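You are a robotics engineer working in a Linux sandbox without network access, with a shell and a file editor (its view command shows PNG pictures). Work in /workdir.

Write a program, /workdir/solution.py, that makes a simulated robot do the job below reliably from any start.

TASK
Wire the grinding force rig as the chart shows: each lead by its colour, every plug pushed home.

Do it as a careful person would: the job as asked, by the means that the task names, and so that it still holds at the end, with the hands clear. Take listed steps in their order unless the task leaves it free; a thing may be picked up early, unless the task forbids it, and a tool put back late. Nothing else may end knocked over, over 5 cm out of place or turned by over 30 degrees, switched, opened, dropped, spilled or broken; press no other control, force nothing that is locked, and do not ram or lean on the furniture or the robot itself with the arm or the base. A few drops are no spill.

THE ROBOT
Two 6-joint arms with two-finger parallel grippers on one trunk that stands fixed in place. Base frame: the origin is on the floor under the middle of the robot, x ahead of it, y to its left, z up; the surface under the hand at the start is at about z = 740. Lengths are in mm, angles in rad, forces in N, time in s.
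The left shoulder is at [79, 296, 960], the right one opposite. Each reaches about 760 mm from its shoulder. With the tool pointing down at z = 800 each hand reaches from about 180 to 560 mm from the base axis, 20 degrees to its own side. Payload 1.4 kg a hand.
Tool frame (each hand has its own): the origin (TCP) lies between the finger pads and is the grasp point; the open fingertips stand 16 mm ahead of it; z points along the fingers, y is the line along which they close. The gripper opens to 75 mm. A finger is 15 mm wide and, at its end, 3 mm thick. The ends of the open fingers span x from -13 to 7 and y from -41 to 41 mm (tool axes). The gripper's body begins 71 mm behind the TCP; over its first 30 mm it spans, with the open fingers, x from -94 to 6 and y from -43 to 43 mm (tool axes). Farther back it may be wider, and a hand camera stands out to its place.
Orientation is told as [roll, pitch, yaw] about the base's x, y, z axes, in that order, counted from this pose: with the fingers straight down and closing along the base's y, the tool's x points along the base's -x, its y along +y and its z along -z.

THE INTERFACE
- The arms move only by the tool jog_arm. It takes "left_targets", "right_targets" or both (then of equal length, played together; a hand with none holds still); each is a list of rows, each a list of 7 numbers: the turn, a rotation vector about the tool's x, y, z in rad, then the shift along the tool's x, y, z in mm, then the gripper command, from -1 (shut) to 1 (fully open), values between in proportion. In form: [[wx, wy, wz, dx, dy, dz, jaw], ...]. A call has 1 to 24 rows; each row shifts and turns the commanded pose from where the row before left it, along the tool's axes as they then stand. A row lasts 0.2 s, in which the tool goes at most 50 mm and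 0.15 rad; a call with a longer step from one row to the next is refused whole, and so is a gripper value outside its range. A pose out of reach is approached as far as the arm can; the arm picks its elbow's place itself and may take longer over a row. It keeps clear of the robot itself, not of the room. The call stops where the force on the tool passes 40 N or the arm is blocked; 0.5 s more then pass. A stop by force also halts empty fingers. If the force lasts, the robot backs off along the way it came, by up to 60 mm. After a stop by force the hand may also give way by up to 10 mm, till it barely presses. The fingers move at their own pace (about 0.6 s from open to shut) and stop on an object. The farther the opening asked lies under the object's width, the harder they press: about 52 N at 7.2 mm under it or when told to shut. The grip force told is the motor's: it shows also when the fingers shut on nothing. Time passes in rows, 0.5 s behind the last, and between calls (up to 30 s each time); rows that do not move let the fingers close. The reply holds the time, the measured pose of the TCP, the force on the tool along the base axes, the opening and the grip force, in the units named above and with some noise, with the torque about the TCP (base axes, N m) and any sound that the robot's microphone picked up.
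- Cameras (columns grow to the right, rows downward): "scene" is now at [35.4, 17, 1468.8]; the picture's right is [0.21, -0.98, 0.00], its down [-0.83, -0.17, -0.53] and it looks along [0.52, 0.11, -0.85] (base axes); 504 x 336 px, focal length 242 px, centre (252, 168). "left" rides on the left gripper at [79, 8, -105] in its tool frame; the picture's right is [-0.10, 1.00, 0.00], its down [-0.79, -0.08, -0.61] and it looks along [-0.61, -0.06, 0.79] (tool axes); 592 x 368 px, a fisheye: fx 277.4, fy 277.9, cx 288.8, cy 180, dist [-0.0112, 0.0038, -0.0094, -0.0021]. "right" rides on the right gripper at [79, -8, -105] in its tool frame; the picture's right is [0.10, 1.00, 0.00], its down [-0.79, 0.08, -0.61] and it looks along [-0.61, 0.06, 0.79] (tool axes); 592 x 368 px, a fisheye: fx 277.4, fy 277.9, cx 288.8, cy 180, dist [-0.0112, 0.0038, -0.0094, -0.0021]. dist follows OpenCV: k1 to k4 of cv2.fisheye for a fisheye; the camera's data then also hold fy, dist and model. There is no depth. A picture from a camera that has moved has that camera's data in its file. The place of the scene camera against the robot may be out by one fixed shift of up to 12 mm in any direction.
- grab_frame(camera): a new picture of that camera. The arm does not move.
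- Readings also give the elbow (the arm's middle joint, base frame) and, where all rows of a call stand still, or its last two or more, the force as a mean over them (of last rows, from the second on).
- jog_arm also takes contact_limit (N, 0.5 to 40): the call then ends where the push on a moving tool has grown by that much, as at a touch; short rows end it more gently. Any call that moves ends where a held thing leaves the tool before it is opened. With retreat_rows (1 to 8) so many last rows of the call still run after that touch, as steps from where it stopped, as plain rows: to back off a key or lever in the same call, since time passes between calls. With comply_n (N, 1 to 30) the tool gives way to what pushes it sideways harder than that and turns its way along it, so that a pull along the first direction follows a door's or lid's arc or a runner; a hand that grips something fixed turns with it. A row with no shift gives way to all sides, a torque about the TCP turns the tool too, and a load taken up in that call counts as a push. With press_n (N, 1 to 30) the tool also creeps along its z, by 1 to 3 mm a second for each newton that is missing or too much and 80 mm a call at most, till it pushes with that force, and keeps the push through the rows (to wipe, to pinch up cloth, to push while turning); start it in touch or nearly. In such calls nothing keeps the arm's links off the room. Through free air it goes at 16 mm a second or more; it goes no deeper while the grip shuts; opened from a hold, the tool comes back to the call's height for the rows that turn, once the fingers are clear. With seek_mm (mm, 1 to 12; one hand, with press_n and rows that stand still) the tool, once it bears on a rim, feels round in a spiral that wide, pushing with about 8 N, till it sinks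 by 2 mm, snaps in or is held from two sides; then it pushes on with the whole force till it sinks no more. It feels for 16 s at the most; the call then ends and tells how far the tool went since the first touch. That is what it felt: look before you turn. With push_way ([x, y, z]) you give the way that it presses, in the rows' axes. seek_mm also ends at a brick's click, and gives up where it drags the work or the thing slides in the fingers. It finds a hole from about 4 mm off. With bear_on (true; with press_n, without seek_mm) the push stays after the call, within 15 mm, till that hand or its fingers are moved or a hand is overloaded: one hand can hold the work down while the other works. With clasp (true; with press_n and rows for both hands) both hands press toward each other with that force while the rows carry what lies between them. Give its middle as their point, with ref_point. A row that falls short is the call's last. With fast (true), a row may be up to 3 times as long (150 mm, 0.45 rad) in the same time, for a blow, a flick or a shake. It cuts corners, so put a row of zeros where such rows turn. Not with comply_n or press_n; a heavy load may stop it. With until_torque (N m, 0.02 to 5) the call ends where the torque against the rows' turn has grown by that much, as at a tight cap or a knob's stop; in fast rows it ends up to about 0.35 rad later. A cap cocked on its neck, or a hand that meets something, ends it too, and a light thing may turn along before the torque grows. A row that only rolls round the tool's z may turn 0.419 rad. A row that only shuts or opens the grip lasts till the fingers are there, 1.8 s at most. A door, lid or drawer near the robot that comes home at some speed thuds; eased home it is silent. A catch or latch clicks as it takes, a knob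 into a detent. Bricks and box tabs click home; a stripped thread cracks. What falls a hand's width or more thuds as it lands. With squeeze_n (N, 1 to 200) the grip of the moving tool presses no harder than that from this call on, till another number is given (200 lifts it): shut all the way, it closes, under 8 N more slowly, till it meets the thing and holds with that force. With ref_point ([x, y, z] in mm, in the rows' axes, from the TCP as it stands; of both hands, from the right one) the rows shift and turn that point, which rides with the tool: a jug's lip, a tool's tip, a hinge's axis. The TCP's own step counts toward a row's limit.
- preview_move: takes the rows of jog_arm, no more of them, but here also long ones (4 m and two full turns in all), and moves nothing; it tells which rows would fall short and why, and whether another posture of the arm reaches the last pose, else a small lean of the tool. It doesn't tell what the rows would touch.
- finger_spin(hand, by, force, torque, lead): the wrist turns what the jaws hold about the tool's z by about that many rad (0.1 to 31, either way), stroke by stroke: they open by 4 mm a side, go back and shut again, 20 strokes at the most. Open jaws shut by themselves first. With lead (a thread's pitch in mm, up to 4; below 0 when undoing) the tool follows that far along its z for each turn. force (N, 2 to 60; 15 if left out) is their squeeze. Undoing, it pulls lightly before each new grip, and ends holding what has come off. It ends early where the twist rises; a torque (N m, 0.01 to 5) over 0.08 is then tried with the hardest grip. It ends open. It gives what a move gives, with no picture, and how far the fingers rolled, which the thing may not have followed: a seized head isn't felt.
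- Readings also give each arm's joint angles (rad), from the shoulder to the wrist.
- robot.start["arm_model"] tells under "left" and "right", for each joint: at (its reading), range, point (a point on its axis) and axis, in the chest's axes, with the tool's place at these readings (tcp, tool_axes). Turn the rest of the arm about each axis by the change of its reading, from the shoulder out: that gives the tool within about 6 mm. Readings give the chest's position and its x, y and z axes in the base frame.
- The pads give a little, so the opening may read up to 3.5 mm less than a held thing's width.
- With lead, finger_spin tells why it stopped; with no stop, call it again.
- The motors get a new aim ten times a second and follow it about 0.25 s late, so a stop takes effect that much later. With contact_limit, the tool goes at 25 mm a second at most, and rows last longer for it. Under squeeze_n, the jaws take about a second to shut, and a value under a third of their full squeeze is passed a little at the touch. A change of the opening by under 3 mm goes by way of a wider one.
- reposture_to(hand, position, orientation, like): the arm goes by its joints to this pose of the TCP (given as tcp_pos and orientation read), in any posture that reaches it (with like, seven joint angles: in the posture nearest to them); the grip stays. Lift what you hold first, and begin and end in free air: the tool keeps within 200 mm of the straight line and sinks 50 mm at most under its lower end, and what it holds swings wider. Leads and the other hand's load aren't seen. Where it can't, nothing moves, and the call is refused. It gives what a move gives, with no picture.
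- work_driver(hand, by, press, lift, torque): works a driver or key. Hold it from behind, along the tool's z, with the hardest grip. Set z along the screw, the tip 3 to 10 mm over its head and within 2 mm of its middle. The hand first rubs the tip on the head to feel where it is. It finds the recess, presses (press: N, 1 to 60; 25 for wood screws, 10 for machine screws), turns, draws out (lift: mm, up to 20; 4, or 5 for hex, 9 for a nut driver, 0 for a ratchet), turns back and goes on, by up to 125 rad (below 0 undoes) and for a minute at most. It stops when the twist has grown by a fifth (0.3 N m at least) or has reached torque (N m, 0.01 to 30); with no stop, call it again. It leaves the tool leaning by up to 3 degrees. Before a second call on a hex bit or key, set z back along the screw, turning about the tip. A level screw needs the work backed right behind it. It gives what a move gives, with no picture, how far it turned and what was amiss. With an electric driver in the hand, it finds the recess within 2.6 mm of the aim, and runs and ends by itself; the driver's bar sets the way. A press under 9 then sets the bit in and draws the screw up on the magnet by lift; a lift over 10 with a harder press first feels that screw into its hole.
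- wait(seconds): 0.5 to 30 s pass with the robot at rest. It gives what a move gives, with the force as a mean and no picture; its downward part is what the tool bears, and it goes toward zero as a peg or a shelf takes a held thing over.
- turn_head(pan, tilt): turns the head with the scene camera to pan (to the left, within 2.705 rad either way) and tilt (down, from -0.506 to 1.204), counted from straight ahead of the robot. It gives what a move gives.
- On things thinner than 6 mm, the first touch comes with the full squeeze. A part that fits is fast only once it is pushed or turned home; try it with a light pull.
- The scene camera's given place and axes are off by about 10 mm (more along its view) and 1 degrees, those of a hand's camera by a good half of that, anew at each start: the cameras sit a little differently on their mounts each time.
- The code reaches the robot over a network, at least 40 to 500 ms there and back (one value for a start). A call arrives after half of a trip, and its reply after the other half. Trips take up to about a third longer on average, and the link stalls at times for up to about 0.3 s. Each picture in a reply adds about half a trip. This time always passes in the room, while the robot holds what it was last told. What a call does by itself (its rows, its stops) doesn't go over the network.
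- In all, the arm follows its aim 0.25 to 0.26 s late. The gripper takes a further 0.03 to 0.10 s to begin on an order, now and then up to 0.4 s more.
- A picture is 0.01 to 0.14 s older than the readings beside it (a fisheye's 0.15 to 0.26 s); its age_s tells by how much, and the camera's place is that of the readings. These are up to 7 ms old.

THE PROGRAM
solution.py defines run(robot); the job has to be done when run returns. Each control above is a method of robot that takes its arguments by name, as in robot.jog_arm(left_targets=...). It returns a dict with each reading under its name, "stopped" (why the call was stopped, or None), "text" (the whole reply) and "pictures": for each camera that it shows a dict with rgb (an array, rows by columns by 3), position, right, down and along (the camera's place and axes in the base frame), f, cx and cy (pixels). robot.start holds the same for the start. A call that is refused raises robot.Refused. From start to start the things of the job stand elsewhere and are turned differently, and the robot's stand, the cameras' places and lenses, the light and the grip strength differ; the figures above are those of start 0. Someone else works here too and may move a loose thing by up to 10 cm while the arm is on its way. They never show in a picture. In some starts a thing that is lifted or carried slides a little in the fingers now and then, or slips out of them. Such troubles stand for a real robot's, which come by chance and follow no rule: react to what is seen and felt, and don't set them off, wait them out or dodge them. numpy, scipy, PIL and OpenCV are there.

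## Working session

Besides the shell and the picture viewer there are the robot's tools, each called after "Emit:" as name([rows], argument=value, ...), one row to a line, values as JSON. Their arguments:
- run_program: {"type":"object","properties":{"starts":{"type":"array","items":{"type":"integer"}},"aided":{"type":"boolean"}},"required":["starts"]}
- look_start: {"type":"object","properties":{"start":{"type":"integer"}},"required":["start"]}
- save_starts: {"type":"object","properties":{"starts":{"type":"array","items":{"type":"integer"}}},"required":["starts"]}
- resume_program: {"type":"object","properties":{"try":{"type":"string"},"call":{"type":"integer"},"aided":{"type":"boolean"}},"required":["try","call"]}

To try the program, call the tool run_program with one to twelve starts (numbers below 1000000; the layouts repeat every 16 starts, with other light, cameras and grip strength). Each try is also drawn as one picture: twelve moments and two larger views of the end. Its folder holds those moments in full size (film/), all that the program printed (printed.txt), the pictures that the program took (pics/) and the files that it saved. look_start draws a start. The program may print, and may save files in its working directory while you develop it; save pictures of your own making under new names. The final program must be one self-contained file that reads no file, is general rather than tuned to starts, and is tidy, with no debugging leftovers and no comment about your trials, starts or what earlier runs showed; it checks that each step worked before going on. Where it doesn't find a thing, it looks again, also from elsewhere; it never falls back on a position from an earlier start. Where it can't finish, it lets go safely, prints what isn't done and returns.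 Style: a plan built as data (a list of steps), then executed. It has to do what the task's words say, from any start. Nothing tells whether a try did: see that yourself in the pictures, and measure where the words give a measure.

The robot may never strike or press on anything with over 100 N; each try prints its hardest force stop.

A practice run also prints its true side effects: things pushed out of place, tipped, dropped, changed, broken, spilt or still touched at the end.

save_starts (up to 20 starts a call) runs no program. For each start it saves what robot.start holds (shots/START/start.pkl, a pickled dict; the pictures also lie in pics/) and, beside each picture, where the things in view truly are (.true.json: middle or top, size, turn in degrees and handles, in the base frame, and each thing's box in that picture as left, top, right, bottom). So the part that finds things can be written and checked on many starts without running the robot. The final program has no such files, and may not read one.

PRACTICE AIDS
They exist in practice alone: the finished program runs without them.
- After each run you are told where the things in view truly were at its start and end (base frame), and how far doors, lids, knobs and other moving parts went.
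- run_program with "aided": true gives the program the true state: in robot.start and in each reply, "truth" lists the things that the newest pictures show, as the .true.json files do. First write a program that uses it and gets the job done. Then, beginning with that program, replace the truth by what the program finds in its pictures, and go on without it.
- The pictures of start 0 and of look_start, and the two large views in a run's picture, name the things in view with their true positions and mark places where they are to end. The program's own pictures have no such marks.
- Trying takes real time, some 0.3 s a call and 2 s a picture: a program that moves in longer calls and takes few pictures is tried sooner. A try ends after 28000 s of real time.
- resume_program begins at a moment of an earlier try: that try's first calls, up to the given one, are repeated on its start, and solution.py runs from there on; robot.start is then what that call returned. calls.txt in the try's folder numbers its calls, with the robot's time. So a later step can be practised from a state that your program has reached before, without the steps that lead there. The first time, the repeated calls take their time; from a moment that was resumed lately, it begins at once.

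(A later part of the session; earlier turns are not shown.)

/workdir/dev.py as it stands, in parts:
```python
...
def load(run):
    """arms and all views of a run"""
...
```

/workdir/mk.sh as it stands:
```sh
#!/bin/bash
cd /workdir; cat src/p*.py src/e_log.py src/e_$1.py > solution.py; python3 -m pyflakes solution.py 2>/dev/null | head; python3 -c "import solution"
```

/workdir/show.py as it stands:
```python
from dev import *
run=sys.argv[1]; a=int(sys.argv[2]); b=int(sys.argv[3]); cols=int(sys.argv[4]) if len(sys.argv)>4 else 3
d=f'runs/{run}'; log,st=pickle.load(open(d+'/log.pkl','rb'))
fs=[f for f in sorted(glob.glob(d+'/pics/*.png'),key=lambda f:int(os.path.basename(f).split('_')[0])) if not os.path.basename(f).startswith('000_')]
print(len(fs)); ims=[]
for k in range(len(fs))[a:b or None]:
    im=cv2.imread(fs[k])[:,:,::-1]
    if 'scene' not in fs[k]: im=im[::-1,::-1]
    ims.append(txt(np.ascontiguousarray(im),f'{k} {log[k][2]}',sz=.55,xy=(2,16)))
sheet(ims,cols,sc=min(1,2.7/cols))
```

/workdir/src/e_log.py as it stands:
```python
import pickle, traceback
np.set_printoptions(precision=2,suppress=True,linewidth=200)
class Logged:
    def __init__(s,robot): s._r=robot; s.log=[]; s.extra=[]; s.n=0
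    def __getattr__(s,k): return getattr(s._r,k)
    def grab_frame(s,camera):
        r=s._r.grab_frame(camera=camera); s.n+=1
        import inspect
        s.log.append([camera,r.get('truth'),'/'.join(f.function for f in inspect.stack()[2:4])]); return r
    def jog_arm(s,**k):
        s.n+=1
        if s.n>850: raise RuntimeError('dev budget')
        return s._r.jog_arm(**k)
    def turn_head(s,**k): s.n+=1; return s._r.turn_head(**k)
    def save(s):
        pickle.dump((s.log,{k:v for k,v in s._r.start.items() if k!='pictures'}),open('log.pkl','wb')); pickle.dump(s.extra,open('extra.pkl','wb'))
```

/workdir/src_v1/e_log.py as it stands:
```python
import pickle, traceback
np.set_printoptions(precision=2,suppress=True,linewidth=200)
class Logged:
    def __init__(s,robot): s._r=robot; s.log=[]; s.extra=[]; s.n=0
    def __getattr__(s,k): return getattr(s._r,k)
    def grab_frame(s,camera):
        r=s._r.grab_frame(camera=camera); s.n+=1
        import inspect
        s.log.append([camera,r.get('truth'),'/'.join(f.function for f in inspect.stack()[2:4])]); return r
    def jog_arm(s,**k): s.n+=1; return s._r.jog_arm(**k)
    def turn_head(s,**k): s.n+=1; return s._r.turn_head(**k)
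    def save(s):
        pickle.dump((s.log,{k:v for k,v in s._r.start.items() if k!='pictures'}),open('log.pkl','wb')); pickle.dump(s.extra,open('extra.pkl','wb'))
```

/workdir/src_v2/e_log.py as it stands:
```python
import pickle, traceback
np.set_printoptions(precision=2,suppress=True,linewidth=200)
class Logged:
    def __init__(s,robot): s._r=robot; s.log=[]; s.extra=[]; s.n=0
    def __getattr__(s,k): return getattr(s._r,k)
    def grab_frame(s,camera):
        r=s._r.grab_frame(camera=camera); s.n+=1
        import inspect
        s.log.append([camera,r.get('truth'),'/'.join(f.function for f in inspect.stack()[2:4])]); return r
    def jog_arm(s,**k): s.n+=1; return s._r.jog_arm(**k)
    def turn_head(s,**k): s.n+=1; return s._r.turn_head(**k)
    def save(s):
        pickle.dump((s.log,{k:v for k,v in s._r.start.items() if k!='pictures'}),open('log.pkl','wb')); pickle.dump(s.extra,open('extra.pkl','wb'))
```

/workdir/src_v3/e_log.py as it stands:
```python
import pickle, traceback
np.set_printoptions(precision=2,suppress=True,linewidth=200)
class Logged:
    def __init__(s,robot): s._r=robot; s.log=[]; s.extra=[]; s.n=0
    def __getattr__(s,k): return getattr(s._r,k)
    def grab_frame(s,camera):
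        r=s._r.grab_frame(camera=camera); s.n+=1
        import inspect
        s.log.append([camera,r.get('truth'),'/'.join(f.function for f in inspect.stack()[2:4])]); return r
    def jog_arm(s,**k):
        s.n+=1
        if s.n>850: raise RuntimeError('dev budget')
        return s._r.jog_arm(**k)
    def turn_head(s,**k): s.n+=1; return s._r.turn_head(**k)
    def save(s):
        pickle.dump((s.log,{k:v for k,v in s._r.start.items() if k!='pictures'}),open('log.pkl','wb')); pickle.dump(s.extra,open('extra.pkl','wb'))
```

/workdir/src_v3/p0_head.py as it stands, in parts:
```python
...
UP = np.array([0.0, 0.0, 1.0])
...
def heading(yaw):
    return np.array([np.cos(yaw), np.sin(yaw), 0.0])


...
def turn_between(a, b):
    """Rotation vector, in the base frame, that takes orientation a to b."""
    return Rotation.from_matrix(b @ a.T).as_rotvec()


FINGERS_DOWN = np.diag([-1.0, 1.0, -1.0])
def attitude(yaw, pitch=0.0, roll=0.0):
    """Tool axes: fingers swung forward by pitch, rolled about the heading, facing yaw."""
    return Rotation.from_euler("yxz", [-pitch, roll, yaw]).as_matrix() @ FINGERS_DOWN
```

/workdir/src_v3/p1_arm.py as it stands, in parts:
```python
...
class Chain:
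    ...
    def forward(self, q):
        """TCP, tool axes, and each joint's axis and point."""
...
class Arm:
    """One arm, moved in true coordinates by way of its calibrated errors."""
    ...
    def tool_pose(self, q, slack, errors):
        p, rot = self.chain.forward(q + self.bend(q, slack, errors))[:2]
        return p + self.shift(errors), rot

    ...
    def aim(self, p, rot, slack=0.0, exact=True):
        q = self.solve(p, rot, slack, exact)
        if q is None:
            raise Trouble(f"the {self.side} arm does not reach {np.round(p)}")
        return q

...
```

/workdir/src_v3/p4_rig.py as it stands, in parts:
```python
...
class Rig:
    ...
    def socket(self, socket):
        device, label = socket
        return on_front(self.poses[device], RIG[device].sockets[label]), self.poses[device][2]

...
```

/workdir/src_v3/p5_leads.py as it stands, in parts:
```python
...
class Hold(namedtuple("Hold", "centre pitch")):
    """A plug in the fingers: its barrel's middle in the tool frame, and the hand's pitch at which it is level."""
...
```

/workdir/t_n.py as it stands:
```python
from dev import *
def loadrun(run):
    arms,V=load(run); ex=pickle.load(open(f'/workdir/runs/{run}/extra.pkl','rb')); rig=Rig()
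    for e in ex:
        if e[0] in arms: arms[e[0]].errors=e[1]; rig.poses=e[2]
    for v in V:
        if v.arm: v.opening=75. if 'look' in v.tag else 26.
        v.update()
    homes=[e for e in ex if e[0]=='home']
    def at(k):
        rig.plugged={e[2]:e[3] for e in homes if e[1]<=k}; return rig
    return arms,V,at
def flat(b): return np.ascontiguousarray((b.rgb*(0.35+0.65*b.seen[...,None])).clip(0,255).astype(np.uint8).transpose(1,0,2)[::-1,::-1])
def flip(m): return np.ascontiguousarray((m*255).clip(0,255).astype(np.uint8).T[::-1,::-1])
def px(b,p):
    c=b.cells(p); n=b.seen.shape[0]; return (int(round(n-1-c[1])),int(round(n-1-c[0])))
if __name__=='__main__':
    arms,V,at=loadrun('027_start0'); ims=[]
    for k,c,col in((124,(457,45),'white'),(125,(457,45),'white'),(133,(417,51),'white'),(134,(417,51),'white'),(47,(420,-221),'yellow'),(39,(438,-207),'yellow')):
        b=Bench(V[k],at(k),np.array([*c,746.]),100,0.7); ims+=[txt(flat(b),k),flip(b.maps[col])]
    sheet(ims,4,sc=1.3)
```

```bash
cd /workdir && grep -n "relocate\|moved" runs/028_*/trace.txt | cut -c1-120; python3 - <<'EOF'
import pickle,glob,numpy as np
for d in sorted(glob.glob('runs/028_*')):
    ex=pickle.load(open(d+'/extra.pkl','rb')); o={}
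    for e in ex:
        if e[0]=='aim': o.setdefault(e[2][0],[]).append(round(float(e[5]),2))
    print(d,{k:(v[0],v[-1]) for k,v in o.items()})
EOF
```

```text
runs/028_start18/trace.txt:24:   relocate logger
runs/028_start18/trace.txt:25:   moved [ 0.25 -0.8  -0.04]
runs/028_start18/trace.txt:31:   relocate logger
runs/028_start18/trace.txt:32:   moved [-9.18 -1.47  0.29]
runs/028_start22/trace.txt:56:   relocate logger
runs/028_start22/trace.txt:57:   moved [ 8.89 -0.53  0.01]
runs/028_start22/trace.txt:345:   relocate logger
runs/028_start22/trace.txt:346:   moved [-5.73 -1.06  0.12]
runs/028_start23/trace.txt:33:   relocate logger
runs/028_start23/trace.txt:34:   moved [-7.93  1.36  0.22]
runs/028_start23/trace.txt:35:   relocate amplifier
runs/028_start23/trace.txt:36:   moved [ 0.11 -0.14  0.  ]
runs/028_start23/trace.txt:175:   relocate logger
runs/028_start23/trace.txt:176:   moved [ 2.83 -8.51  0.18]
runs/028_start23/trace.txt:204:   relocate logger
runs/028_start23/trace.txt:205:   moved [ 2.11 -5.42  0.17]
runs/028_start24/trace.txt:98:   relocate force plate
runs/028_start24/trace.txt:99:   moved [ 9.61 -1.17 -0.21]
runs/028_start25/trace.txt:23:   relocate amplifier
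runs/028_start25/trace.txt:24:   moved [ 7.68 -4.44 -0.01]
runs/028_start25/trace.txt:25:   relocate force plate
runs/028_start25/trace.txt:26:   moved [-1.08 -0.04 -0.01]
runs/028_start25/trace.txt:27:   relocate amplifier
runs/028_start25/trace.txt:28:   moved [0.62 0.13 0.  ]
runs/028_start26/trace.txt:5:   relocate amplifier
runs/028_start26/trace.txt:6:   moved [-2.52 -2.4  -0.02]
runs/028_start27/trace.txt:5:   relocate amplifier
runs/028_start27/trace.txt:6:   moved [-2.04  1.21  0.01]
runs/028_start16 {'force plate': (-0.12, -0.12), 'amplifier': (0.09, 0.06), 'heat probe': (-0.28, -0.28), 'logger': (0.11, 0.11)}
runs/028_start17 {'logger': (-0.0, -0.01), 'amplifier': (-0.14, -0.14), 'force plate': (-0.35, -0.35), 'heat probe': (-0.22, -0.23)}
runs/028_start18 {'logger': (0.08, 0.34), 'amplifier': (-0.01, -0.01), 'force plate': (0.16, 0.16)}
runs/028_start19 {'force plate': (0.1, 0.1), 'amplifier': (-0.05, -0.06), 'heat probe': (-0.33, -0.32), 'logger': (-0.12, -0.12)}
runs/028_start21 {'logger': (0.08, 0.07), 'amplifier': (0.1, 0.09), 'force plate': (0.13, 0.12), 'heat probe': (-0.15, -0.15)}
runs/028_start22 {'force plate': (0.33, 0.31), 'amplifier': (0.06, 0.04), 'logger': (-0.0, 0.01), 'heat probe': (0.05, 0.05)}
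runs/028_start23 {'logger': (-0.0, 0.56), 'force plate': (0.07, 0.07), 'amplifier': (0.09, 0.1), 'heat probe': (-0.33, -0.32)}
runs/028_start24 {'logger': (0.04, 0.04), 'amplifier': (-0.03, -0.01), 'force plate': (0.21, 0.01), 'heat probe': (0.07, 0.08)}
runs/028_start25 {'force plate': (0.32, 0.31), 'amplifier': (-0.0, -0.01), 'logger': (-0.02, -0.03), 'heat probe': (-0.2, -0.2)}
runs/028_start26 {'force plate': (0.01, 0.02), 'amplifier': (0.04, 0.06), 'logger': (0.03, 0.03), 'heat probe': (0.05, 0.05)}
runs/028_start27 {'force plate': (0.24, 0.23), 'amplifier': (0.16, 0.15), 'logger': (-0.12, -0.12), 'heat probe': (-0.18, -0.17)}
runs/028_start28 {'force plate': (0.29, 0.29), 'amplifier': (0.07, 0.08), 'logger': (0.05, 0.05), 'heat probe': (-0.38, -0.37)}
```

```bash
cd /workdir && grep -n -v "^   hold\|^   ring\|^   push\|^   before\|^   in \|^   rest\|seated\|snap" runs/028_start22/trace.txt | sed 's/np.float64//g; s/np.int64//g' | cut -c1-330 | sed -n '1,140p'
```

```text
1:left 8 13 [0.31 0.62 0.93 1.35] {'force plate': array([517.77, 232.28,   0.33]), 'amplifier': array([466.71, -10.9 ,   0.06])}
2:{'red': [([426.0, -78.0], -90, 0.74), ([436.0, 330.0], 88, 0.71)], 'green': [([246.0, -166.0], -105, 0.79), ([360.0, 221.0], 80, 0.71)], 'blue': [([346.0, 13.0], -67, 0.77), ([380.0, 394.0], 83, 0.72)], 'white': [], 'yellow': [([372.0, -228.0], -80, 0.45)]}
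3:right 11 29 [0.31 0.75 1.1  1.78] {'force plate': array([517.77, 232.28,   0.33]), 'amplifier': array([461.36, -11.77,   0.06]), 'logger': array([ 441.37, -237.81,   -0.  ]), 'heat probe': array([ 443.89, -398.1 ,    0.  ])}
4:{'red': [([426.0, -78.0], -90, 0.74), ([436.0, 330.0], 88, 0.71)], 'green': [([246.0, -166.0], -105, 0.79), ([360.0, 221.0], 80, 0.71)], 'blue': [([342.0, 12.0], -67, 0.73), ([380.0, 394.0], 83, 0.72)], 'white': [([414.0, -209.0], 90, 0.84), ([411.0, -497.0], -91, 0.76)], 'yellow': [([363.0, -222.0], 105, 0.75), ([472.0, -490.
5:red ('force plate', 'X') [435.26 331.06 746.  ] 89 0.75137454 call 55 pic 25
6:   clutter [(0), (0), (0)] 1200.0 False
7:   near 6.0 -1.1 -0.2 0.7997489
8:   down [-0.52 -0.92  2.73] -2.5 [-4.5, -0.1, 6.1] [ -0.84   1.82 -11.49]
23:red ('amplifier', 'B') [423.04 -93.25 746.  ] -76 0.746037 call 91 pic 31
24:   clutter [(0), (0), (0)] 1200.0 False
25:   near -1.0 -0.4 -0.4 0.83910197
26:   down [-0.01 -0.32  1.29] -2.5 [-3.4, 2.5, 4.4] [ 3.14 -0.06 -9.27]
27:   down [ 2.9  -2.62  1.35] -2.5 [-1.2, 1.8, 6.5] [ -2.58   6.1  -15.11]
42:yellow ('heat probe', 'OUT') [ 474.75 -489.39  746.  ] -69 0.79057574 call 131 pic 37
43:   clutter [(0), (0), (0)] 1200.0 False
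44:yellow ('logger', 'HEAT') [ 363.23 -221.86  746.  ] 105 0.7805591 call 133 pic 38
45:   clutter [(0), (0), (0)] 1200.0 False
46:   near 5.0 -1.7 0.9 0.79698706
47:   down [ 0.95 -0.21  2.03] -2.5 [-0.6, -0.9, 4.8] [-2.9  -0.22 -8.85]
55:connect yellow: socket HEAT of the logger is not where it was
56:   relocate logger
57:   moved [ 8.89 -0.53  0.01]
58:yellow ('heat probe', 'OUT') [ 475.01 -490.81  746.  ] -68 0.79116833 call 169 pic 47
59:   clutter [(25), (18), (12)] 1200.0 False
60:yellow ('logger', 'HEAT') [ 384.35 -231.85  746.  ] 51 0.79415596 call 171 pic 48
61:   clutter [(16), (12), (9)] 1200.0 False
62:   SHIFT yellow ((77.02300515470505), Pinch(cost=(54.0), spot=array([ 384.35, -231.85,  746.  ]), yaw=(0.8879508229679871), reach=0.0, grasp=Grasp(yaw=(0.8879508229679871), pitch=0.65, roll=0, opening=22)), array([ 369.35, -201.85,  746.  ]), Grasp(yaw=(1.2879508229679875), pitch=0.65, roll=0, opening=22), Plug(centre=array([
63:connect yellow: the fingers do not get down to the bench
64:yellow ('heat probe', 'OUT') [ 474.71 -491.38  746.  ] -68 0.78853095 call 183 pic 50
65:   clutter [(57), (49), (35)] 1200.0 False
66:yellow ('logger', 'HEAT') [ 383.84 -231.52  746.  ] 51 0.7609467 call 185 pic 51
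67:   clutter [(14), (9), (7)] 1200.0 False
68:   near 4.3 -0.1 -0.8 0.80206895
69:connect yellow: the fingers do not get down to the bench
70:yellow ('heat probe', 'OUT') [ 474.59 -491.41  746.  ] -68 0.7896955 call 196 pic 53
71:   clutter [(48), (39), (27)] 1200.0 False
72:yellow ('logger', 'HEAT') [ 384.65 -231.95  746.  ] 51 0.7531431 call 198 pic 54
73:   clutter [(16), (9), (7)] 1200.0 False
74:   SHIFT yellow ((37.54163456597992), Pinch(cost=(10.5), spot=array([ 474.59, -491.41,  746.  ]), yaw=(-1.187971377040617), reach=0.0, grasp=Grasp(yaw=(-1.187971377040617), pitch=0.0, roll=0.15, opening=26)), array([ 384.59, -551.41,  746.  ]), Grasp(yaw=(-1.187971377040617), pitch=0.0, roll=0.15, opening=26), Plug(centre=arr
75:connect yellow: the fingers do not get down to the bench
76:yellow ('heat probe', 'OUT') [ 475.95 -490.13  746.  ] -68 0.7915856 call 210 pic 56
77:   clutter [(0), (0), (0)] 1200.0 False
78:yellow ('logger', 'HEAT') [ 384.7  -231.52  746.  ] 51 0.75395626 call 212 pic 57
79:   clutter [(17), (10), (8)] 1200.0 False
80:   SHIFT yellow ((69.5667905870981), Pinch(cost=(40.5), spot=array([ 475.95, -490.13,  746.  ]), yaw=(-1.190107116325668), reach=0.0, grasp=Grasp(yaw=(-1.190107116325668), pitch=0.0, roll=0.15, opening=26)), array([ 385.95, -550.13,  746.  ]), Grasp(yaw=(-1.190107116325668), pitch=0.0, roll=0.15, opening=26), Plug(centre=arra
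81:connect yellow: the fingers do not get down to the bench
82:yellow ('heat probe', 'OUT') [ 475.67 -489.35  746.  ] -67 0.79527766 call 224 pic 59
83:   clutter [(24), (19), (10)] 1200.0 False
84:yellow ('logger', 'HEAT') [ 384.45 -231.61  746.  ] 51 0.7726097 call 226 pic 60
85:   clutter [(16), (9), (9)] 1200.0 False
86:   SHIFT yellow ((98.86896801629732), Pinch(cost=(70.5), spot=array([ 475.67, -489.35,  746.  ]), yaw=(-1.1693599337654959), reach=0.0, grasp=Grasp(yaw=(-1.1693599337654959), pitch=0.0, roll=0.15, opening=26)), array([ 385.67, -549.35,  746.  ]), Grasp(yaw=(-1.1693599337654959), pitch=0.0, roll=0.15, opening=26), Plug(centre=
87:connect yellow: the fingers do not get down to the bench
88:yellow ('heat probe', 'OUT') [ 475.4  -489.75  746.  ] -68 0.79466134 call 238 pic 62
89:   clutter [(0), (0), (0)] 1200.0 False
90:yellow ('logger', 'HEAT') [ 384.67 -232.17  746.  ] 50 0.75809425 call 240 pic 63
91:   clutter [(16), (9), (7)] 1200.0 False
92:   SHIFT yellow ((129.0490217272348), Pinch(cost=(100.5), spot=array([ 475.4 , -489.75,  746.  ]), yaw=(-1.1937653165082005), reach=0.0, grasp=Grasp(yaw=(-1.1937653165082005), pitch=0.0, roll=0.15, opening=26)), array([ 385.4 , -549.75,  746.  ]), Grasp(yaw=(-1.1937653165082005), pitch=0.0, roll=0.15, opening=26), Plug(centre
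93:connect yellow: the fingers do not get down to the bench
94:yellow ('heat probe', 'OUT') [ 475.53 -489.04  746.  ] -68 0.7906848 call 252 pic 65
95:   clutter [(34), (24), (15)] 1200.0 False
96:yellow ('logger', 'HEAT') [ 384.39 -231.38  746.  ] 50 0.7569118 call 254 pic 66
97:   clutter [(16), (10), (7)] 1200.0 False
98:   SHIFT yellow ((156.32807116253633), Pinch(cost=(92.75), spot=array([ 422.51, -383.87,  746.  ]), yaw=(-1.439896632895323), reach=121.0, grasp=Grasp(yaw=(-1.439896632895323), pitch=0.35, roll=0.45, opening=16)), array([ 354.73, -234.08,  746.  ]), Grasp(yaw=(-1.439896632895323), pitch=0.35, roll=0.45, opening=16), Plug(cent
99:connect yellow: the fingers do not get down to the bench
100:white ('logger', 'FORCE') [ 412.08 -499.31  746.  ] -90 0.8468047 call 266 pic 68
101:   clutter [(0), (0), (0)] 1200.0 False
102:   near -4.2 -0.4 -0.4 0.115930766
103:connect white: the white plug is not seen where it was
104:white ('logger', 'FORCE') [ 413.15 -497.81  746.  ] -90 0.8609583 call 270 pic 70
105:   clutter [(0), (0), (0)] 1200.0 False
106:white ('amplifier', 'OUT') [ 414.89 -208.87  746.  ] 90 0.8566717 call 272 pic 71
107:   clutter [(8), (0), (0)] 236.5692 False
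108:   SHIFT white ((66.33994137307417), Pinch(cost=(39.5), spot=array([ 414.89, -208.87,  746.  ]), yaw=(1.5758759346295736), reach=0.0, grasp=Grasp(yaw=(1.5758759346295736), pitch=0.0, roll=-0.45, opening=22)), array([ 354.89, -133.87,  746.  ]), Grasp(yaw=(1.5758759346295736), pitch=0.0, roll=-0.45, opening=22), Plug(centre=a
109:connect white: the fingers do not get down to the bench
110:white ('logger', 'FORCE') [ 412.71 -498.36  746.  ] -91 0.87688404 call 284 pic 73
111:   clutter [(0), (0), (0)] 1200.0 False
112:white ('amplifier', 'OUT') [ 415.16 -208.94  746.  ] 90 0.8537395 call 286 pic 74
113:   clutter [(10), (0), (0)] 237.83342 False
114:   SHIFT white ((96.44358257989003), Pinch(cost=(69.5), spot=array([ 415.16, -208.94,  746.  ]), yaw=(1.5690455396685437), reach=0.0, grasp=Grasp(yaw=(1.5690455396685437), pitch=0.0, roll=-0.45, opening=22)), array([ 355.16, -133.94,  746.  ]), Grasp(yaw=(1.5690455396685437), pitch=0.0, roll=-0.45, opening=22), Plug(centre=a
115:connect white: the fingers do not get down to the bench
116:white ('logger', 'FORCE') [ 412.27 -498.11  746.  ] -90 0.83351606 call 298 pic 76
117:   clutter [(0), (0), (0)] 1200.0 False
118:white ('amplifier', 'OUT') [ 414.75 -208.78  746.  ] 91 0.86434126 call 300 pic 77
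119:   clutter [(9), (1), (0)] 236.61346 False
120:   SHIFT white ((125.03751909249581), Pinch(cost=(99.5), spot=array([ 414.75, -208.78,  746.  ]), yaw=(1.5806294221875588), reach=0.0, grasp=Grasp(yaw=(-1.5609632314022344), pitch=0.0, roll=0.45, opening=22)), array([ 354.75, -148.78,  746.  ]), Grasp(yaw=(-1.5609632314022344), pitch=0.0, roll=0.45, opening=22), Plug(centre=
121:connect white: the fingers do not get down to the bench
122:white ('logger', 'FORCE') [ 412.21 -499.13  746.  ] -91 0.83938974 call 312 pic 79
123:   clutter [(0), (0), (0)] 1200.0 False
124:   near -4.1 -0.4 -0.5 0.09379688
125:connect white: the fingers do not get down to the bench
126:white ('logger', 'FORCE') [ 413.33 -497.64  746.  ] -90 0.8456469 call 323 pic 81
127:   clutter [(0), (0), (0)] 1200.0 False
128:white ('amplifier', 'OUT') [ 414.68 -208.9   746.  ] 90 0.858649 call 325 pic 82
129:   clutter [(9), (4), (0)] 236.64798 False
130:   SHIFT white ((43.94608150310224), Pinch(cost=(30.0), spot=array([ 413.33, -497.64,  746.  ]), yaw=(-1.5751272717019555), reach=0.0, grasp=Grasp(yaw=(-1.5751272717019555), pitch=0.0, roll=0, opening=26)), array([ 398.33, -527.64,  746.  ]), Grasp(yaw=(-1.1751272717019552), pitch=0.0, roll=0, opening=26), Plug(centre=array(
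131:connect white: the fingers do not get down to the bench
132:white ('logger', 'FORCE') [ 413.46 -497.73  746.  ] -91 0.84336346 call 337 pic 84
133:   clutter [(0), (0), (0)] 1200.0 False
134:white ('amplifier', 'OUT') [ 415.22 -208.75  746.  ] 89 0.86154616 call 339 pic 85
135:   clutter [(7), (0), (0)] 236.10077 False
136:   SHIFT white ((61.480452308904646), Pinch(cost=(33.25), spot=array([ 409.28, -449.24,  746.  ]), yaw=(-1.3089969389957452), reach=49.0, grasp=Grasp(yaw=(-1.3089969389957452), pitch=0.0, roll=0.3, opening=28)), array([ 370.78, -420.4 ,  746.  ]), Grasp(yaw=(-1.3089969389957452), pitch=0.0, roll=0.3, opening=28), Plug(centre
137:connect white: the fingers do not get down to the bench
138:white ('logger', 'FORCE') [ 413.04 -497.21  746.  ] -90 0.8431307 call 351 pic 87
139:   clutter [(0), (0), (0)] 1200.0 False
140:white ('amplifier', 'OUT') [ 414.72 -208.66  746.  ] 91 0.8595388 call 353 pic 88
141:   clutter [(11), (4), (0)] 236.85149 False
142:   SHIFT white ((73.2312391380512), Pinch(cost=(45.25), spot=array([ 400.64, -401.64,  746.  ]), yaw=(-1.6362461737446843), reach=97.0, grasp=Grasp(yaw=(1.5053464798451088), pitch=0.0, roll=-0.3, opening=28)), array([ 374.38, -370.42,  746.  ]), Grasp(yaw=(1.5053464798451088), pitch=0.0, roll=-0.3, opening=28), Plug(centre=a
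143:connect white: the fingers do not get down to the bench
144:blue ('amplifier', 'A') [344.6   12.13 746.  ] -66 0.78756523 call 366 pic 90
145:   clutter [(4), (1), (0)] 3.0621977 False
146:   near 2.1 -0.1 -0.0 0.8201474
147:   down [ 0.23 -0.06  2.48] -2.5 [-2.9, 3.7, 10.4] [ -2.34   2.03 -13.2 ]
162:blue ('force plate', 'Z') [380.14 397.34 746.  ] 83 0.7742333 call 402 pic 96
163:   clutter [(0), (0), (0)] 96.93413 False
164:   near 6.3 -1.4 0.3 0.7731058
165:   down [0.55 1.23 4.01] -2.5 [-1.1, -3.4, 11.3] [ -4.21  -1.67 -14.52]
180:green ('amplifier', 'C') [ 247.21 -165.68  746.  ] -105 0.6946883 call 438 pic 102
181:   clutter [(51), (34), (16)] 152.40219 False
182:green ('force plate', 'Y') [360.94 222.36 746.  ] 79 0.76443774 call 440 pic 103
183:   clutter [(23), (11), (3)] 0.0 False
184:   SHIFT green ((26.96080215307087), Pinch(cost=(12.25), spot=array([ 256.91, -117.76,  746.  ]), yaw=(-1.6690061805755427), reach=49.0, grasp=Grasp(yaw=(-1.6690061805755427), pitch=0.0, roll=0, opening=28)), array([282.02, -86.91, 746.  ]), Grasp(yaw=(-1.6690061805755427), pitch=0.0, roll=0, opening=28), Plug(centre=array([
185:   down [-0.81  0.97  0.96] -2.5 [-1.9, 5.3, 3.0] [  0.16  -1.4  -11.65]
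186:   width 2.1
187:green ('amplifier', 'C') [ 271.88 -140.32  746.  ] -101 0.6937645 call 459 pic 106
188:   clutter [(0), (0), (0)] 122.517715 False
189:   near 1.6 2.1 -0.8 0.7964991
190:   down [-0.36 -0.14  2.14] -2.5 [-2.1, 4.0, 5.5] [  1.41  -0.4  -13.21]
205:green ('force plate', 'Y') [369.87 255.27 746.  ] 84 0.77560663 call 495 pic 112
206:   clutter [(0), (0), (0)] 0.047003906 False
207:   SHIFT green ((69.80330085889909), Pinch(cost=(60.0), spot=array([369.87, 255.27, 746.  ]), yaw=(1.4621155135799535), reach=0.0, grasp=Grasp(yaw=(-1.6794771400098396), pitch=0.0, roll=0, opening=26)), array([354.87, 270.27, 746.  ]), Grasp(yaw=(-2.0794771400098395), pitch=0.0, roll=0, opening=26), Plug(centre=array([354.87
208:   down [-1.25  0.37  2.27] -2.5 [-3.1, -0.9, 7.7] [  1.09  -0.03 -11.21]
209:   width 11.9
210:green ('force plate', 'Y') [360.91 269.96 746.  ] 63 0.76443875 call 514 pic 115
211:   clutter [(0), (0), (0)] 26.383425 False
212:   near 5.6 -1.1 -0.8 0.8203843
213:   down [-0.03  0.77  3.55] -2.5 [-4.2, -3.0, 12.7] [ -2.61   0.15 -13.19]
234:yellow ('heat probe', 'OUT') [ 477.62 -490.39  746.  ] -67 0.78737986 call 555 pic 123
235:   clutter [(0), (0), (0)] 1200.0 False
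236:yellow ('logger', 'HEAT') [ 385.83 -230.97  746.  ] 55 0.69956815 call 557 pic 124
237:   clutter [(29), (21), (13)] 208.02094 False
```

```bash
cd /workdir && sed -n '44,63p;234,262p' runs/028_start22/trace.txt | sed 's/np.float64//g; s/np.int64//g' | cut -c1-200; sed -n 130,198p runs/028_start22/calls.txt | tr '\n' ';'; python3 show.py 028_start22 38 53 4
```

```text
yellow ('logger', 'HEAT') [ 363.23 -221.86  746.  ] 105 0.7805591 call 133 pic 38
   clutter [(0), (0), (0)] 1200.0 False
   near 5.0 -1.7 0.9 0.79698706
   down [ 0.95 -0.21  2.03] -2.5 [-0.6, -0.9, 4.8] [-2.9  -0.22 -8.85]
   hold 0.25 0.75 3.34
   hold 0.5 0.25 2.24
   ring score 0.11
   hold 0.25 -0.25 2.83
   ring score 0.04
   hold -0.25 -0.25 2.17
   ring score 0.05
connect yellow: socket HEAT of the logger is not where it was
   relocate logger
   moved [ 8.89 -0.53  0.01]
yellow ('heat probe', 'OUT') [ 475.01 -490.81  746.  ] -68 0.79116833 call 169 pic 47
   clutter [(25), (18), (12)] 1200.0 False
yellow ('logger', 'HEAT') [ 384.35 -231.85  746.  ] 51 0.79415596 call 171 pic 48
   clutter [(16), (12), (9)] 1200.0 False
   SHIFT yellow ((77.02300515470505), Pinch(cost=(54.0), spot=array([ 384.35, -231.85,  746.  ]), yaw=(0.8879508229679871), reach=0.0, grasp=Grasp(yaw=(0.8879508229679871), pitch=0.65, roll=0, opening
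connect yellow: the fingers do not get down to the bench
yellow ('heat probe', 'OUT') [ 477.62 -490.39  746.  ] -67 0.78737986 call 555 pic 123
   clutter [(0), (0), (0)] 1200.0 False
yellow ('logger', 'HEAT') [ 385.83 -230.97  746.  ] 55 0.69956815 call 557 pic 124
   clutter [(29), (21), (13)] 208.02094 False
   SHIFT yellow ((39.059149146989654), Pinch(cost=(10.5), spot=array([ 477.62, -490.39,  746.  ]), yaw=(-1.1713389146206354), reach=0.0, grasp=Grasp(yaw=(-1.1713389146206354), pitch=0.0, roll=0.15, op
connect yellow: the fingers do not get down to the bench
yellow ('heat probe', 'OUT') [ 476.31 -489.63  746.  ] -67 0.79435486 call 569 pic 126
   clutter [(31), (22), (14)] 1200.0 False
yellow ('logger', 'HEAT') [ 384.97 -231.81  746.  ] 53 0.76602656 call 571 pic 127
   clutter [(18), (13), (9)] 209.28859 False
   SHIFT yellow ((68.52472305297853), Pinch(cost=(40.5), spot=array([ 476.31, -489.63,  746.  ]), yaw=(-1.1694661800193933), reach=0.0, grasp=Grasp(yaw=(-1.1694661800193933), pitch=0.0, roll=0.15, ope
connect yellow: the fingers do not get down to the bench
yellow ('heat probe', 'OUT') [ 382.81 -224.78  746.  ] 55 0.0 call 592 pic 133
   clutter [(86), (53), (33)] 1200.0 False
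   SHIFT yellow ((69.99642941047257), Pinch(cost=(28.25), spot=array([ 384.06, -262.95,  746.  ]), yaw=(2.4870941840919203), reach=49.0, grasp=Grasp(yaw=(-0.6544984694978737), pitch=0.65, roll=0, open
connect yellow: the fingers do not get down to the bench
      ! 603 stopped in row 6 (right hand): the arm was blocked (arm near the robot's body); the commanded pose is now the measured one
connect yellow: the right arm was stopped: stopped in row 6 (right hand): the arm was blocked (arm near the robot's body); the commanded pose is now the measured one
yellow ('heat probe', 'OUT') [ 474.7  -489.44  746.  ] -66 0.7968905 call 605 pic 135
   clutter [(0), (0), (0)] 1200.0 False
yellow ('logger', 'HEAT') [ 385.42 -231.4   746.  ] 54 0.7946449 call 607 pic 136
   clutter [(25), (20), (13)] 208.96628 False
   SHIFT yellow ((97.54163456597993), Pinch(cost=(70.5), spot=array([ 474.7 , -489.44,  746.  ]), yaw=(-1.1440956433314187), reach=0.0, grasp=Grasp(yaw=(-1.1440956433314187), pitch=0.0, roll=0.15, ope
   down [ 1.42  0.07 -2.62] -5 [-1.3, 1.7, 0.7] [-2.41  4.94 -8.02]
   down [ 0.34 -0.34 -2.99] -5 [0.6, -0.7, 1.6] [-3.85  4.56 -7.47]
   width 12.2
yellow ('heat probe', 'OUT') [ 385.28 -555.13  746.  ] -73 0.8080884 call 631 pic 139
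   clutter [(0), (0), (0)] 1200.0 False
   near 0.5 -0.9 -0.0 0.84461606
130 169.6 s jog_arm;131 169.6 s grab_frame;132 172.5 s jog_arm;133 172.6 s grab_frame;134 176.7 s jog_arm;135 176.8 s grab_frame;136 177.7 s jog_arm;137 178.5 s jog_arm;138 179.3 s jog_arm;139 180.1 s jog_arm;140 180.9 s jog_arm;141 181.7 s jog_arm;142 182.5 s jog_arm;143 183.7 s jog_arm;144 185.4 s jog_arm;145 185.5 s grab_frame;146 189.8 s jog_arm;147 190.6 s jog_arm;148 191.4 s jog_arm;149 191.5 s grab_frame;150 192.7 s jog_arm;151 193.5 s jog_arm;152 194.2 s jog_arm;153 194.4 s grab_frame;154 195.8 s jog_arm;155 196.6 s jog_arm;156 197.3 s jog_arm;157 197.4 s grab_frame;158 202.0 s jog_arm;159 203.6 s jog_arm;160 205.0 s jog_arm;161 206.4 s jog_arm;162 210.2 s jog_arm;163 210.3 s grab_frame;164 212.2 s jog_arm;165 212.3 s grab_frame;166 214.8 s jog_arm;167 214.8 s grab_frame;168 217.5 s jog_arm;169 217.6 s grab_frame;170 220.4 s jog_arm;171 220.5 s grab_frame;172 222.4 s jog_arm;173 222.5 s grab_frame;174 227.3 s jog_arm;175 228.1 s jog_arm;176 228.8 s jog_arm;177 229.7 s jog_arm;178 230.4 s jog_arm;179 231.2 s jog_arm;180 232.1 s jog_arm;181 233.1 s jog_arm;182 235.7 s jog_arm;183 235.7 s grab_frame;184 238.6 s jog_arm;185 238.7 s grab_frame;186 241.6 s jog_arm;187 241.7 s grab_frame;188 242.6 s jog_arm;189 243.4 s jog_arm;190 244.2 s jog_arm;191 245.0 s jog_arm;192 245.8 s jog_arm;193 246.6 s jog_arm;194 247.6 s jog_arm;195 250.3 s jog_arm;196 250.4 s grab_frame;197 253.1 s jog_arm;198 253.4 s grab_frame;182
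```

View /workdir/v/a.png

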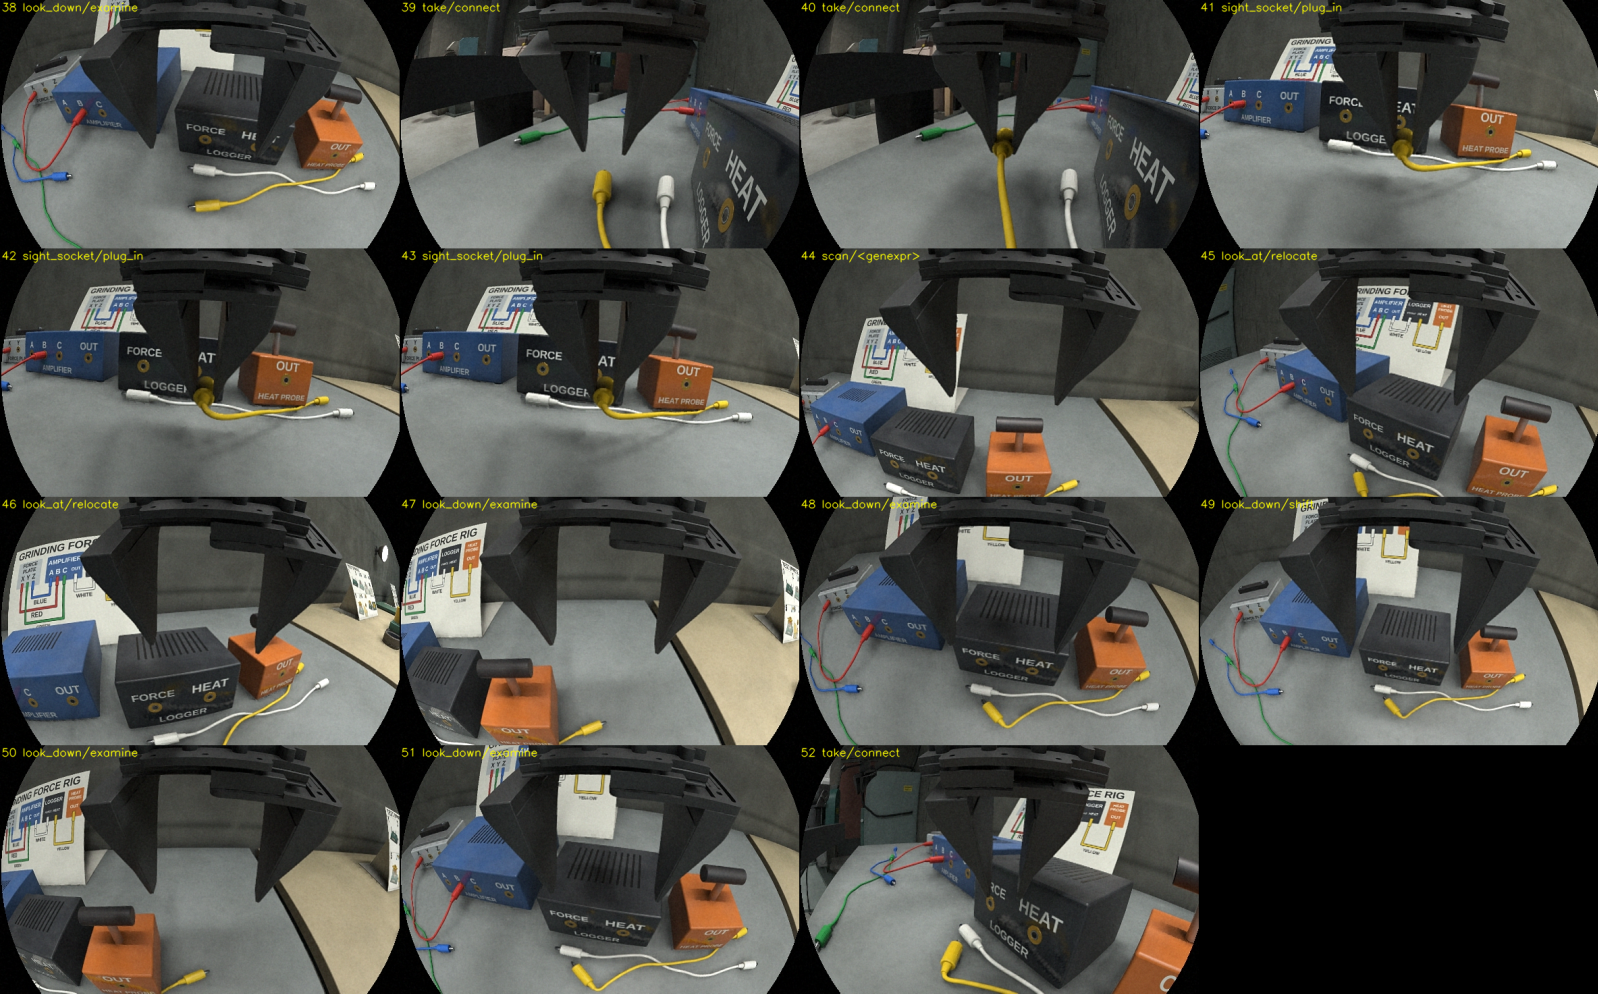

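```bash
cd /workdir && cat > solution.py <<'EOF'
def run(robot):
    print(robot.start["text"])
    print({k:v for k,v in robot.start.items() if k not in('text','pictures','arm_model')})
    r=robot.jog_arm(right_targets=[[0,0,0,0,0,0,-1]]*2); print(r['text'])
EOF
```

```text
(no output)
```

Emit:
resume_program(try="028_start22", call=146)

```text
start 22: the program ran to its end; ended at 191 s after 1 calls; force stops 0; side effects: fr yellow a is still touched; picture: runs/029_start22/film.png
truly, at the start (base frame, mm): red lead middle [431.0, 126.0, 742.0]; red plug middle [437.0, 331.0, 746.0], turned -2.0 degrees; red plug middle [425.0, -78.0, 746.0], turned -2.0 degrees; green lead middle [302.0, 29.0, 743.0]; green plug middle [360.0, 222.0, 749.0], turned 18.0 degrees; green plug middle [244.0, -163.0, 746.0], turned -17.0 degrees; blue lead middle [340.0, 201.0, 743.0]; blue plug middle [382.0, 395.0, 746.0], turned -7.0 degrees; blue plug middle [345.0, 14.0, 747.0], turned 17.0 degrees; white lead middle [416.0, -351.0, 742.0]; white plug middle [418.0, -207.0, 746.0], turned 0.0 degrees; white plug middle [414.0, -496.0, 746.0], turned -1.0 degrees; yellow lead middle [419.0, -356.0, 744.0]; yellow plug middle [367.0, -220.0, 746.0], turned 16.0 degrees; yellow plug middle [477.0, -490.0, 746.0], turned 21.0 degrees; logger middle [505.0, -238.0, 782.0], turned -91.0 degrees
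truly, at the end (base frame, mm): red lead middle [380.0, 135.0, 759.0]; red plug middle [490.0, 269.0, 779.0], turned -67.0 degrees; red plug middle [449.0, 23.0, 780.0], turned 95.0 degrees; green lead middle [302.0, 29.0, 743.0]; green plug middle [361.0, 222.0, 749.0], turned 20.0 degrees; green plug middle [244.0, -164.0, 746.0], turned -17.0 degrees; blue lead middle [340.0, 201.0, 743.0]; blue plug middle [382.0, 395.0, 746.0], turned -7.0 degrees; blue plug middle [345.0, 14.0, 747.0], turned 17.0 degrees; white lead middle [416.0, -351.0, 742.0]; white plug middle [418.0, -207.0, 746.0], turned 0.0 degrees; white plug middle [414.0, -496.0, 746.0], turned -1.0 degrees; yellow lead middle [391.0, -374.0, 756.0]; yellow plug middle [344.0, -285.0, 782.0], turned -80.0 degrees; yellow plug middle [475.0, -491.0, 747.0], turned 22.0 degrees; logger middle [505.0, -238.0, 782.0], turned -91.0 degrees
, 544.4, 995.0]
left_orientation: [-0.021, -0.232, 0.892]
left_force: [-0.6, -1.0, -1.4]
left_wrist_torque: [0.06, 0.0, 0.01]
left_width: 23.8
left_grip_force: 0.0
left_joint angles: [-1.028, 0.012, 0.0, 1.738, 1.162, 1.518, -0.133]
left_elbow: [71.9, 319.9, 1224.0]
right_tcp_pos: [334.4, -284.9, 779.5]
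right_orientation: [-0.141, -0.63, 0.119]
right_force: [1.4, -1.6, 1.0]
right_wrist_torque: [-0.1, 0.01, 0.04]
right_width: 11.5
right_grip_force: 52.6
right_joint angles: [0.145, 0.126, 0.0, 2.777, -0.387, 1.728, 0.023]
right_elbow: [111.9, -292.0, 1222.0]
right joints allow a turn about the tool's z of: [2.094, -2.269]
chest position: [-0.1, 0.0, 959.9]
chest axes: [[1.0, 0.0, 0.0], [0.0, 1.0, 0.0], [0.0, 0.0, 1.0]]
head pan, tilt: [-0.066, 1.061]
{'stopped': None, 'time': 189.8, 'left_tcp_pos': [210.7, 544.4, 995.0], 'left_orientation': [-0.021, -0.232, 0.892], 'left_force': [-0.6, -1.0, -1.4], 'left_wrist_torque': [0.06, 0.0, 0.01], 'left_width': 23.8, 'left_grip_force': 0.0, 'left_joint angles': [-1.028, 0.012, 0.0, 1.738, 1.162, 1.518, -0.133], 'left_elbow': [71.9, 319.9, 1224.0], 'right_tcp_pos': [334.4, -284.9, 779.5], 'right_orientation': [-0.141, -0.63, 0.119], 'right_force': [1.4, -1.6, 1.0], 'right_wrist_torque': [-0.1, 0.01, 0.04], 'right_width': 11.5, 'right_grip_force': 52.6, 'right_joint angles': [0.145, 0.126, 0.0, 2.777, -0.387, 1.728, 0.023], 'right_elbow': [111.9, -292.0, 1222.0], "right joints allow a turn about the tool's z of": [2.094, -2.269], 'chest position': [-0.1, 0.0, 959.9], 'chest axes': [[1.0, 0.0, 0.0], [0.0, 1.0, 0.0], [0.0, 0.0, 1.0]], 'head pan, tilt': [-0.066, 1.061]}
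time: 190.8
left_tcp_pos: [210.7, 544.4, 995.0]
left_orientation: [-0.021, -0.232, 0.892]
left_force: [-0.1, -1.5, -0.3]
left_mean force: [-0.15, -0.86, -0.7]
left_wrist_torque: [-0.01, 0.0, 0.01]
left_width: 23.8
left_grip_force: 0.0
left_joint angles: [-1.028, 0.012, 0.0, 1.738, 1.162, 1.518, -0.133]
left_elbow: [71.9, 319.9, 1224.0]
right_tcp_pos: [334.2, -284.9, 779.0]
right_orientation: [-0.141, -0.63, 0.119]
right_force: [2.3, -1.8, -0.2]
right_mean force: [1.8, -1.82, 0.42]
right_wrist_torque: [-0.1, -0.02, 0.04]
right_width: 11.5
right_grip_force: 52.6
right_joint angles: [0.147, 0.127, 0.0, 2.777, -0.389, 1.728, 0.023]
right_elbow: [113.1, -292.1, 1221.8]
right joints allow a turn about the tool's z of: [2.094, -2.269]
chest position: [-0.1, 0.0, 959.9]
chest axes: [[1.0, 0.0, 0.0], [0.0, 1.0, 0.0], [0.0, 0.0, 1.0]]
head pan, tilt: [-0.066, 1.061]
```

```bash
cd /workdir && head -8 runs/029_start22/printed.txt | cut -c1-400; python3 - <<'EOF'
import pickle,numpy as np
log,st=pickle.load(open('runs/028_start22/log.pkl','rb'))
print(np.array(st['arm_model']['right']['range']))
ex=pickle.load(open('runs/028_start22/extra.pkl','rb'))
print([e for e in ex if e[0]=='right'][0][1].round(3))
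EOF
```

```text
time: 189.8
left_tcp_pos: [210.7, 544.4, 995.0]
left_orientation: [-0.021, -0.232, 0.892]
left_force: [-0.6, -1.0, -1.4]
left_wrist_torque: [0.06, 0.0, 0.01]
left_width: 23.8
left_grip_force: 0.0
left_joint angles: [-1.028, 0.012, 0.0, 1.738, 1.162, 1.518, -0.133]
[[-2.58309  3.01942]
 [-1.53589  2.05949]
 [ 0.       0.     ]
 [ 0.03491  3.05433]
 [-1.53589  1.53589]
 [ 0.03491  3.10669]
 [-2.05949  2.05949]]
[-0.000e+00  5.000e-03  5.000e-03 -8.600e-02 -2.100e-02  8.300e-02
  1.000e-03  1.000e-03  1.000e-03  3.000e-03  6.000e-03  5.000e-03
 -1.000e-03 -1.000e-03 -0.000e+00  1.000e-03 -0.000e+00  1.000e-03
 -7.820e+00  3.649e+00  4.526e+00 -1.000e-03 -1.700e-02  3.000e-03
  2.983e+00]
```

```bash
cd /workdir && cat > t_x.py <<'EOF'
from t_n import *
arms,V,at=loadrun('028_start22'); a=arms['right']; rig=at(40)
ex=pickle.load(open('runs/028_start22/extra.pkl','rb'))
h=[e for e in ex if e[0]=='hold' and e[1]==40][0]; hold=Hold(*h[3]); print(hold)
point,yaw=rig.socket(('logger','HEAT')); 
pose=hold.pose(point-4*UP-86*heading(yaw),yaw,0); q=a.aim(*pose,exact=False); print(q, a.chain.forward(q)[0], Rotation.from_matrix(a.chain.forward(q)[1]@FINGERS_DOWN).as_euler('xyz'))
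for k in range(38,53):
    v=V[k]; p,r=a.tool_pose(v.q,v.slack,a.errors); print(k,v.tag,v.q,a.chain.forward(v.q)[0],p,Rotation.from_matrix(r@FINGERS_DOWN).as_euler('yxz'))
print(a.chain.points)
EOF
python3 t_x.py
```

```text
Hold(centre=array([-3.41, -0.  , 14.61]), pitch=np.float64(0.6506391464048936))
[ 0.17  0.13  2.77 -0.34  1.7   0.05] [ 323.46 -273.87  772.56] [-0.09 -0.58  0.1 ]
38 look_down/examine [0.26 0.36 1.81 0.93 1.6  0.08] [ 366.31 -220.01  876.47] [ 363.52 -216.39  877.85] [-0.11  0.01  0.1 ]
39 take/connect [ 0.04  0.55  1.95  0.89  0.97 -1.94] [ 370.3  -227.86  793.7 ] [ 363.68 -233.42  795.47] [-0.64  0.    1.84]
40 take/connect [ 0.03  0.57  1.95  0.88  0.96 -1.96] [ 368.57 -228.86  788.05] [ 361.86 -234.52  789.68] [-0.65  0.01  1.85]
41 sight_socket/plug_in [ 0.17  0.15  2.8  -0.45  1.75  0.04] [ 334.54 -280.4   775.81] [ 329.1  -278.89  789.7 ] [-0.73 -0.04 -0.02]
42 sight_socket/plug_in [ 0.13  0.1   2.79 -0.38  1.71  0.02] [ 330.39 -287.08  781.28] [ 326.02 -286.16  795.36] [-0.71 -0.02 -0.03]
43 sight_socket/plug_in [ 0.16  0.09  2.77 -0.35  1.75  0.05] [ 333.5  -283.28  784.86] [ 329.04 -281.75  798.69] [-0.71 -0.04 -0.04]
44 scan/<genexpr> [-0.23 -0.04  2.03  0.64  1.45 -0.29] [ 390.64 -370.34  946.71] [ 389.55 -375.4   957.39] [-0.59  0.    0.01]
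45 look_at/relocate [ 0.04  0.06  2.12  0.55  1.41 -0.43] [ 389.59 -279.25  894.61] [ 385.76 -279.63  902.92] [-0.5  -0.01  0.43]
46 look_at/relocate [0.27 0.14 2.03 0.63 1.91 0.55] [ 392.24 -243.37  893.66] [ 391.09 -239.82  900.06] [-0.51 -0.   -0.43]
47 look_down/examine [-0.43  0.64  1.17  1.1   1.53 -0.33] [ 462.28 -490.5   928.4 ] [ 462.71 -499.65  930.35] [-0.31 -0.01 -0.18]
48 look_down/examine [ 0.18  0.42  1.61  1.08  1.6  -0.02] [ 395.09 -244.58  904.89] [ 392.98 -242.28  905.56] [-0.1   0.    0.11]
49 look_down/shift [ 0.16  0.29  1.51  1.32  1.6  -0.01] [ 365.66 -254.43  975.55] [ 365.49 -252.46  976.61] [-0.09 -0.    0.09]
50 look_down/examine [-0.43  0.66  1.16  1.1   1.51 -0.34] [ 464.57 -490.26  925.37] [ 464.56 -499.27  927.19] [-0.3   0.   -0.16]
51 look_down/examine [ 0.15  0.48  1.51  1.1   1.6  -0.03] [ 415.61 -253.43  906.55] [ 413.92 -251.65  906.99] [-0.11 -0.    0.09]
52 take/connect [-0.03  0.3   2.19  0.27  1.1  -0.89] [ 416.79 -264.57  821.22] [ 410.22 -267.65  830.73] [-0.65 -0.01  0.89]
[[  59.9 -300.   919. ]
 [  77.9 -291.3  959.9]
 [ 105.5 -278.  1222.1]
 [ 332.5 -168.5 1233.3]
 [ 367.3 -151.7 1158.9]
 [ 331.3 -168.9 1124. ]]
```

```bash
cd /workdir && cat > src/e_prev.py <<'EOF'
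def run(robot):
    import pickle
    arm=Arm(robot,'right'); p0,r0=arm.reading; out=[]
    for y,z,yaw,pitch in product((-450,-360,-290,-200,-100,0,100),(755,790,850),(-1.8,-0.9,-0.3,0,0.3,0.9,1.8),(0.0,0.35,0.65)):
        if z==850 and pitch==0.35 : continue
        rot=attitude(yaw,pitch); p=np.array([440.,y,z])
        rows=[[*map(float,turn_between(r0,rot)@r0),*map(float,(p-p0)@r0),1.]]+[[0,0,0,*map(float,np.array([-12.,0,0])@rot),1.]]*22
        r=robot.preview_move(right_targets=rows)
        out.append((y,z,yaw,pitch,r['text']))
        if len(out) in(1,200): print(r['text'], [k for k in r])
    pickle.dump((out,{k:v for k,v in robot.start.items() if k!='pictures'}),open('prev.pkl','wb'))
EOF
./mk.sh prev
```

```text
(no output)
```

Emit:
resume_program(try="028_start22", call=0)

```text
refused: call: 1 to 850 in that try
```

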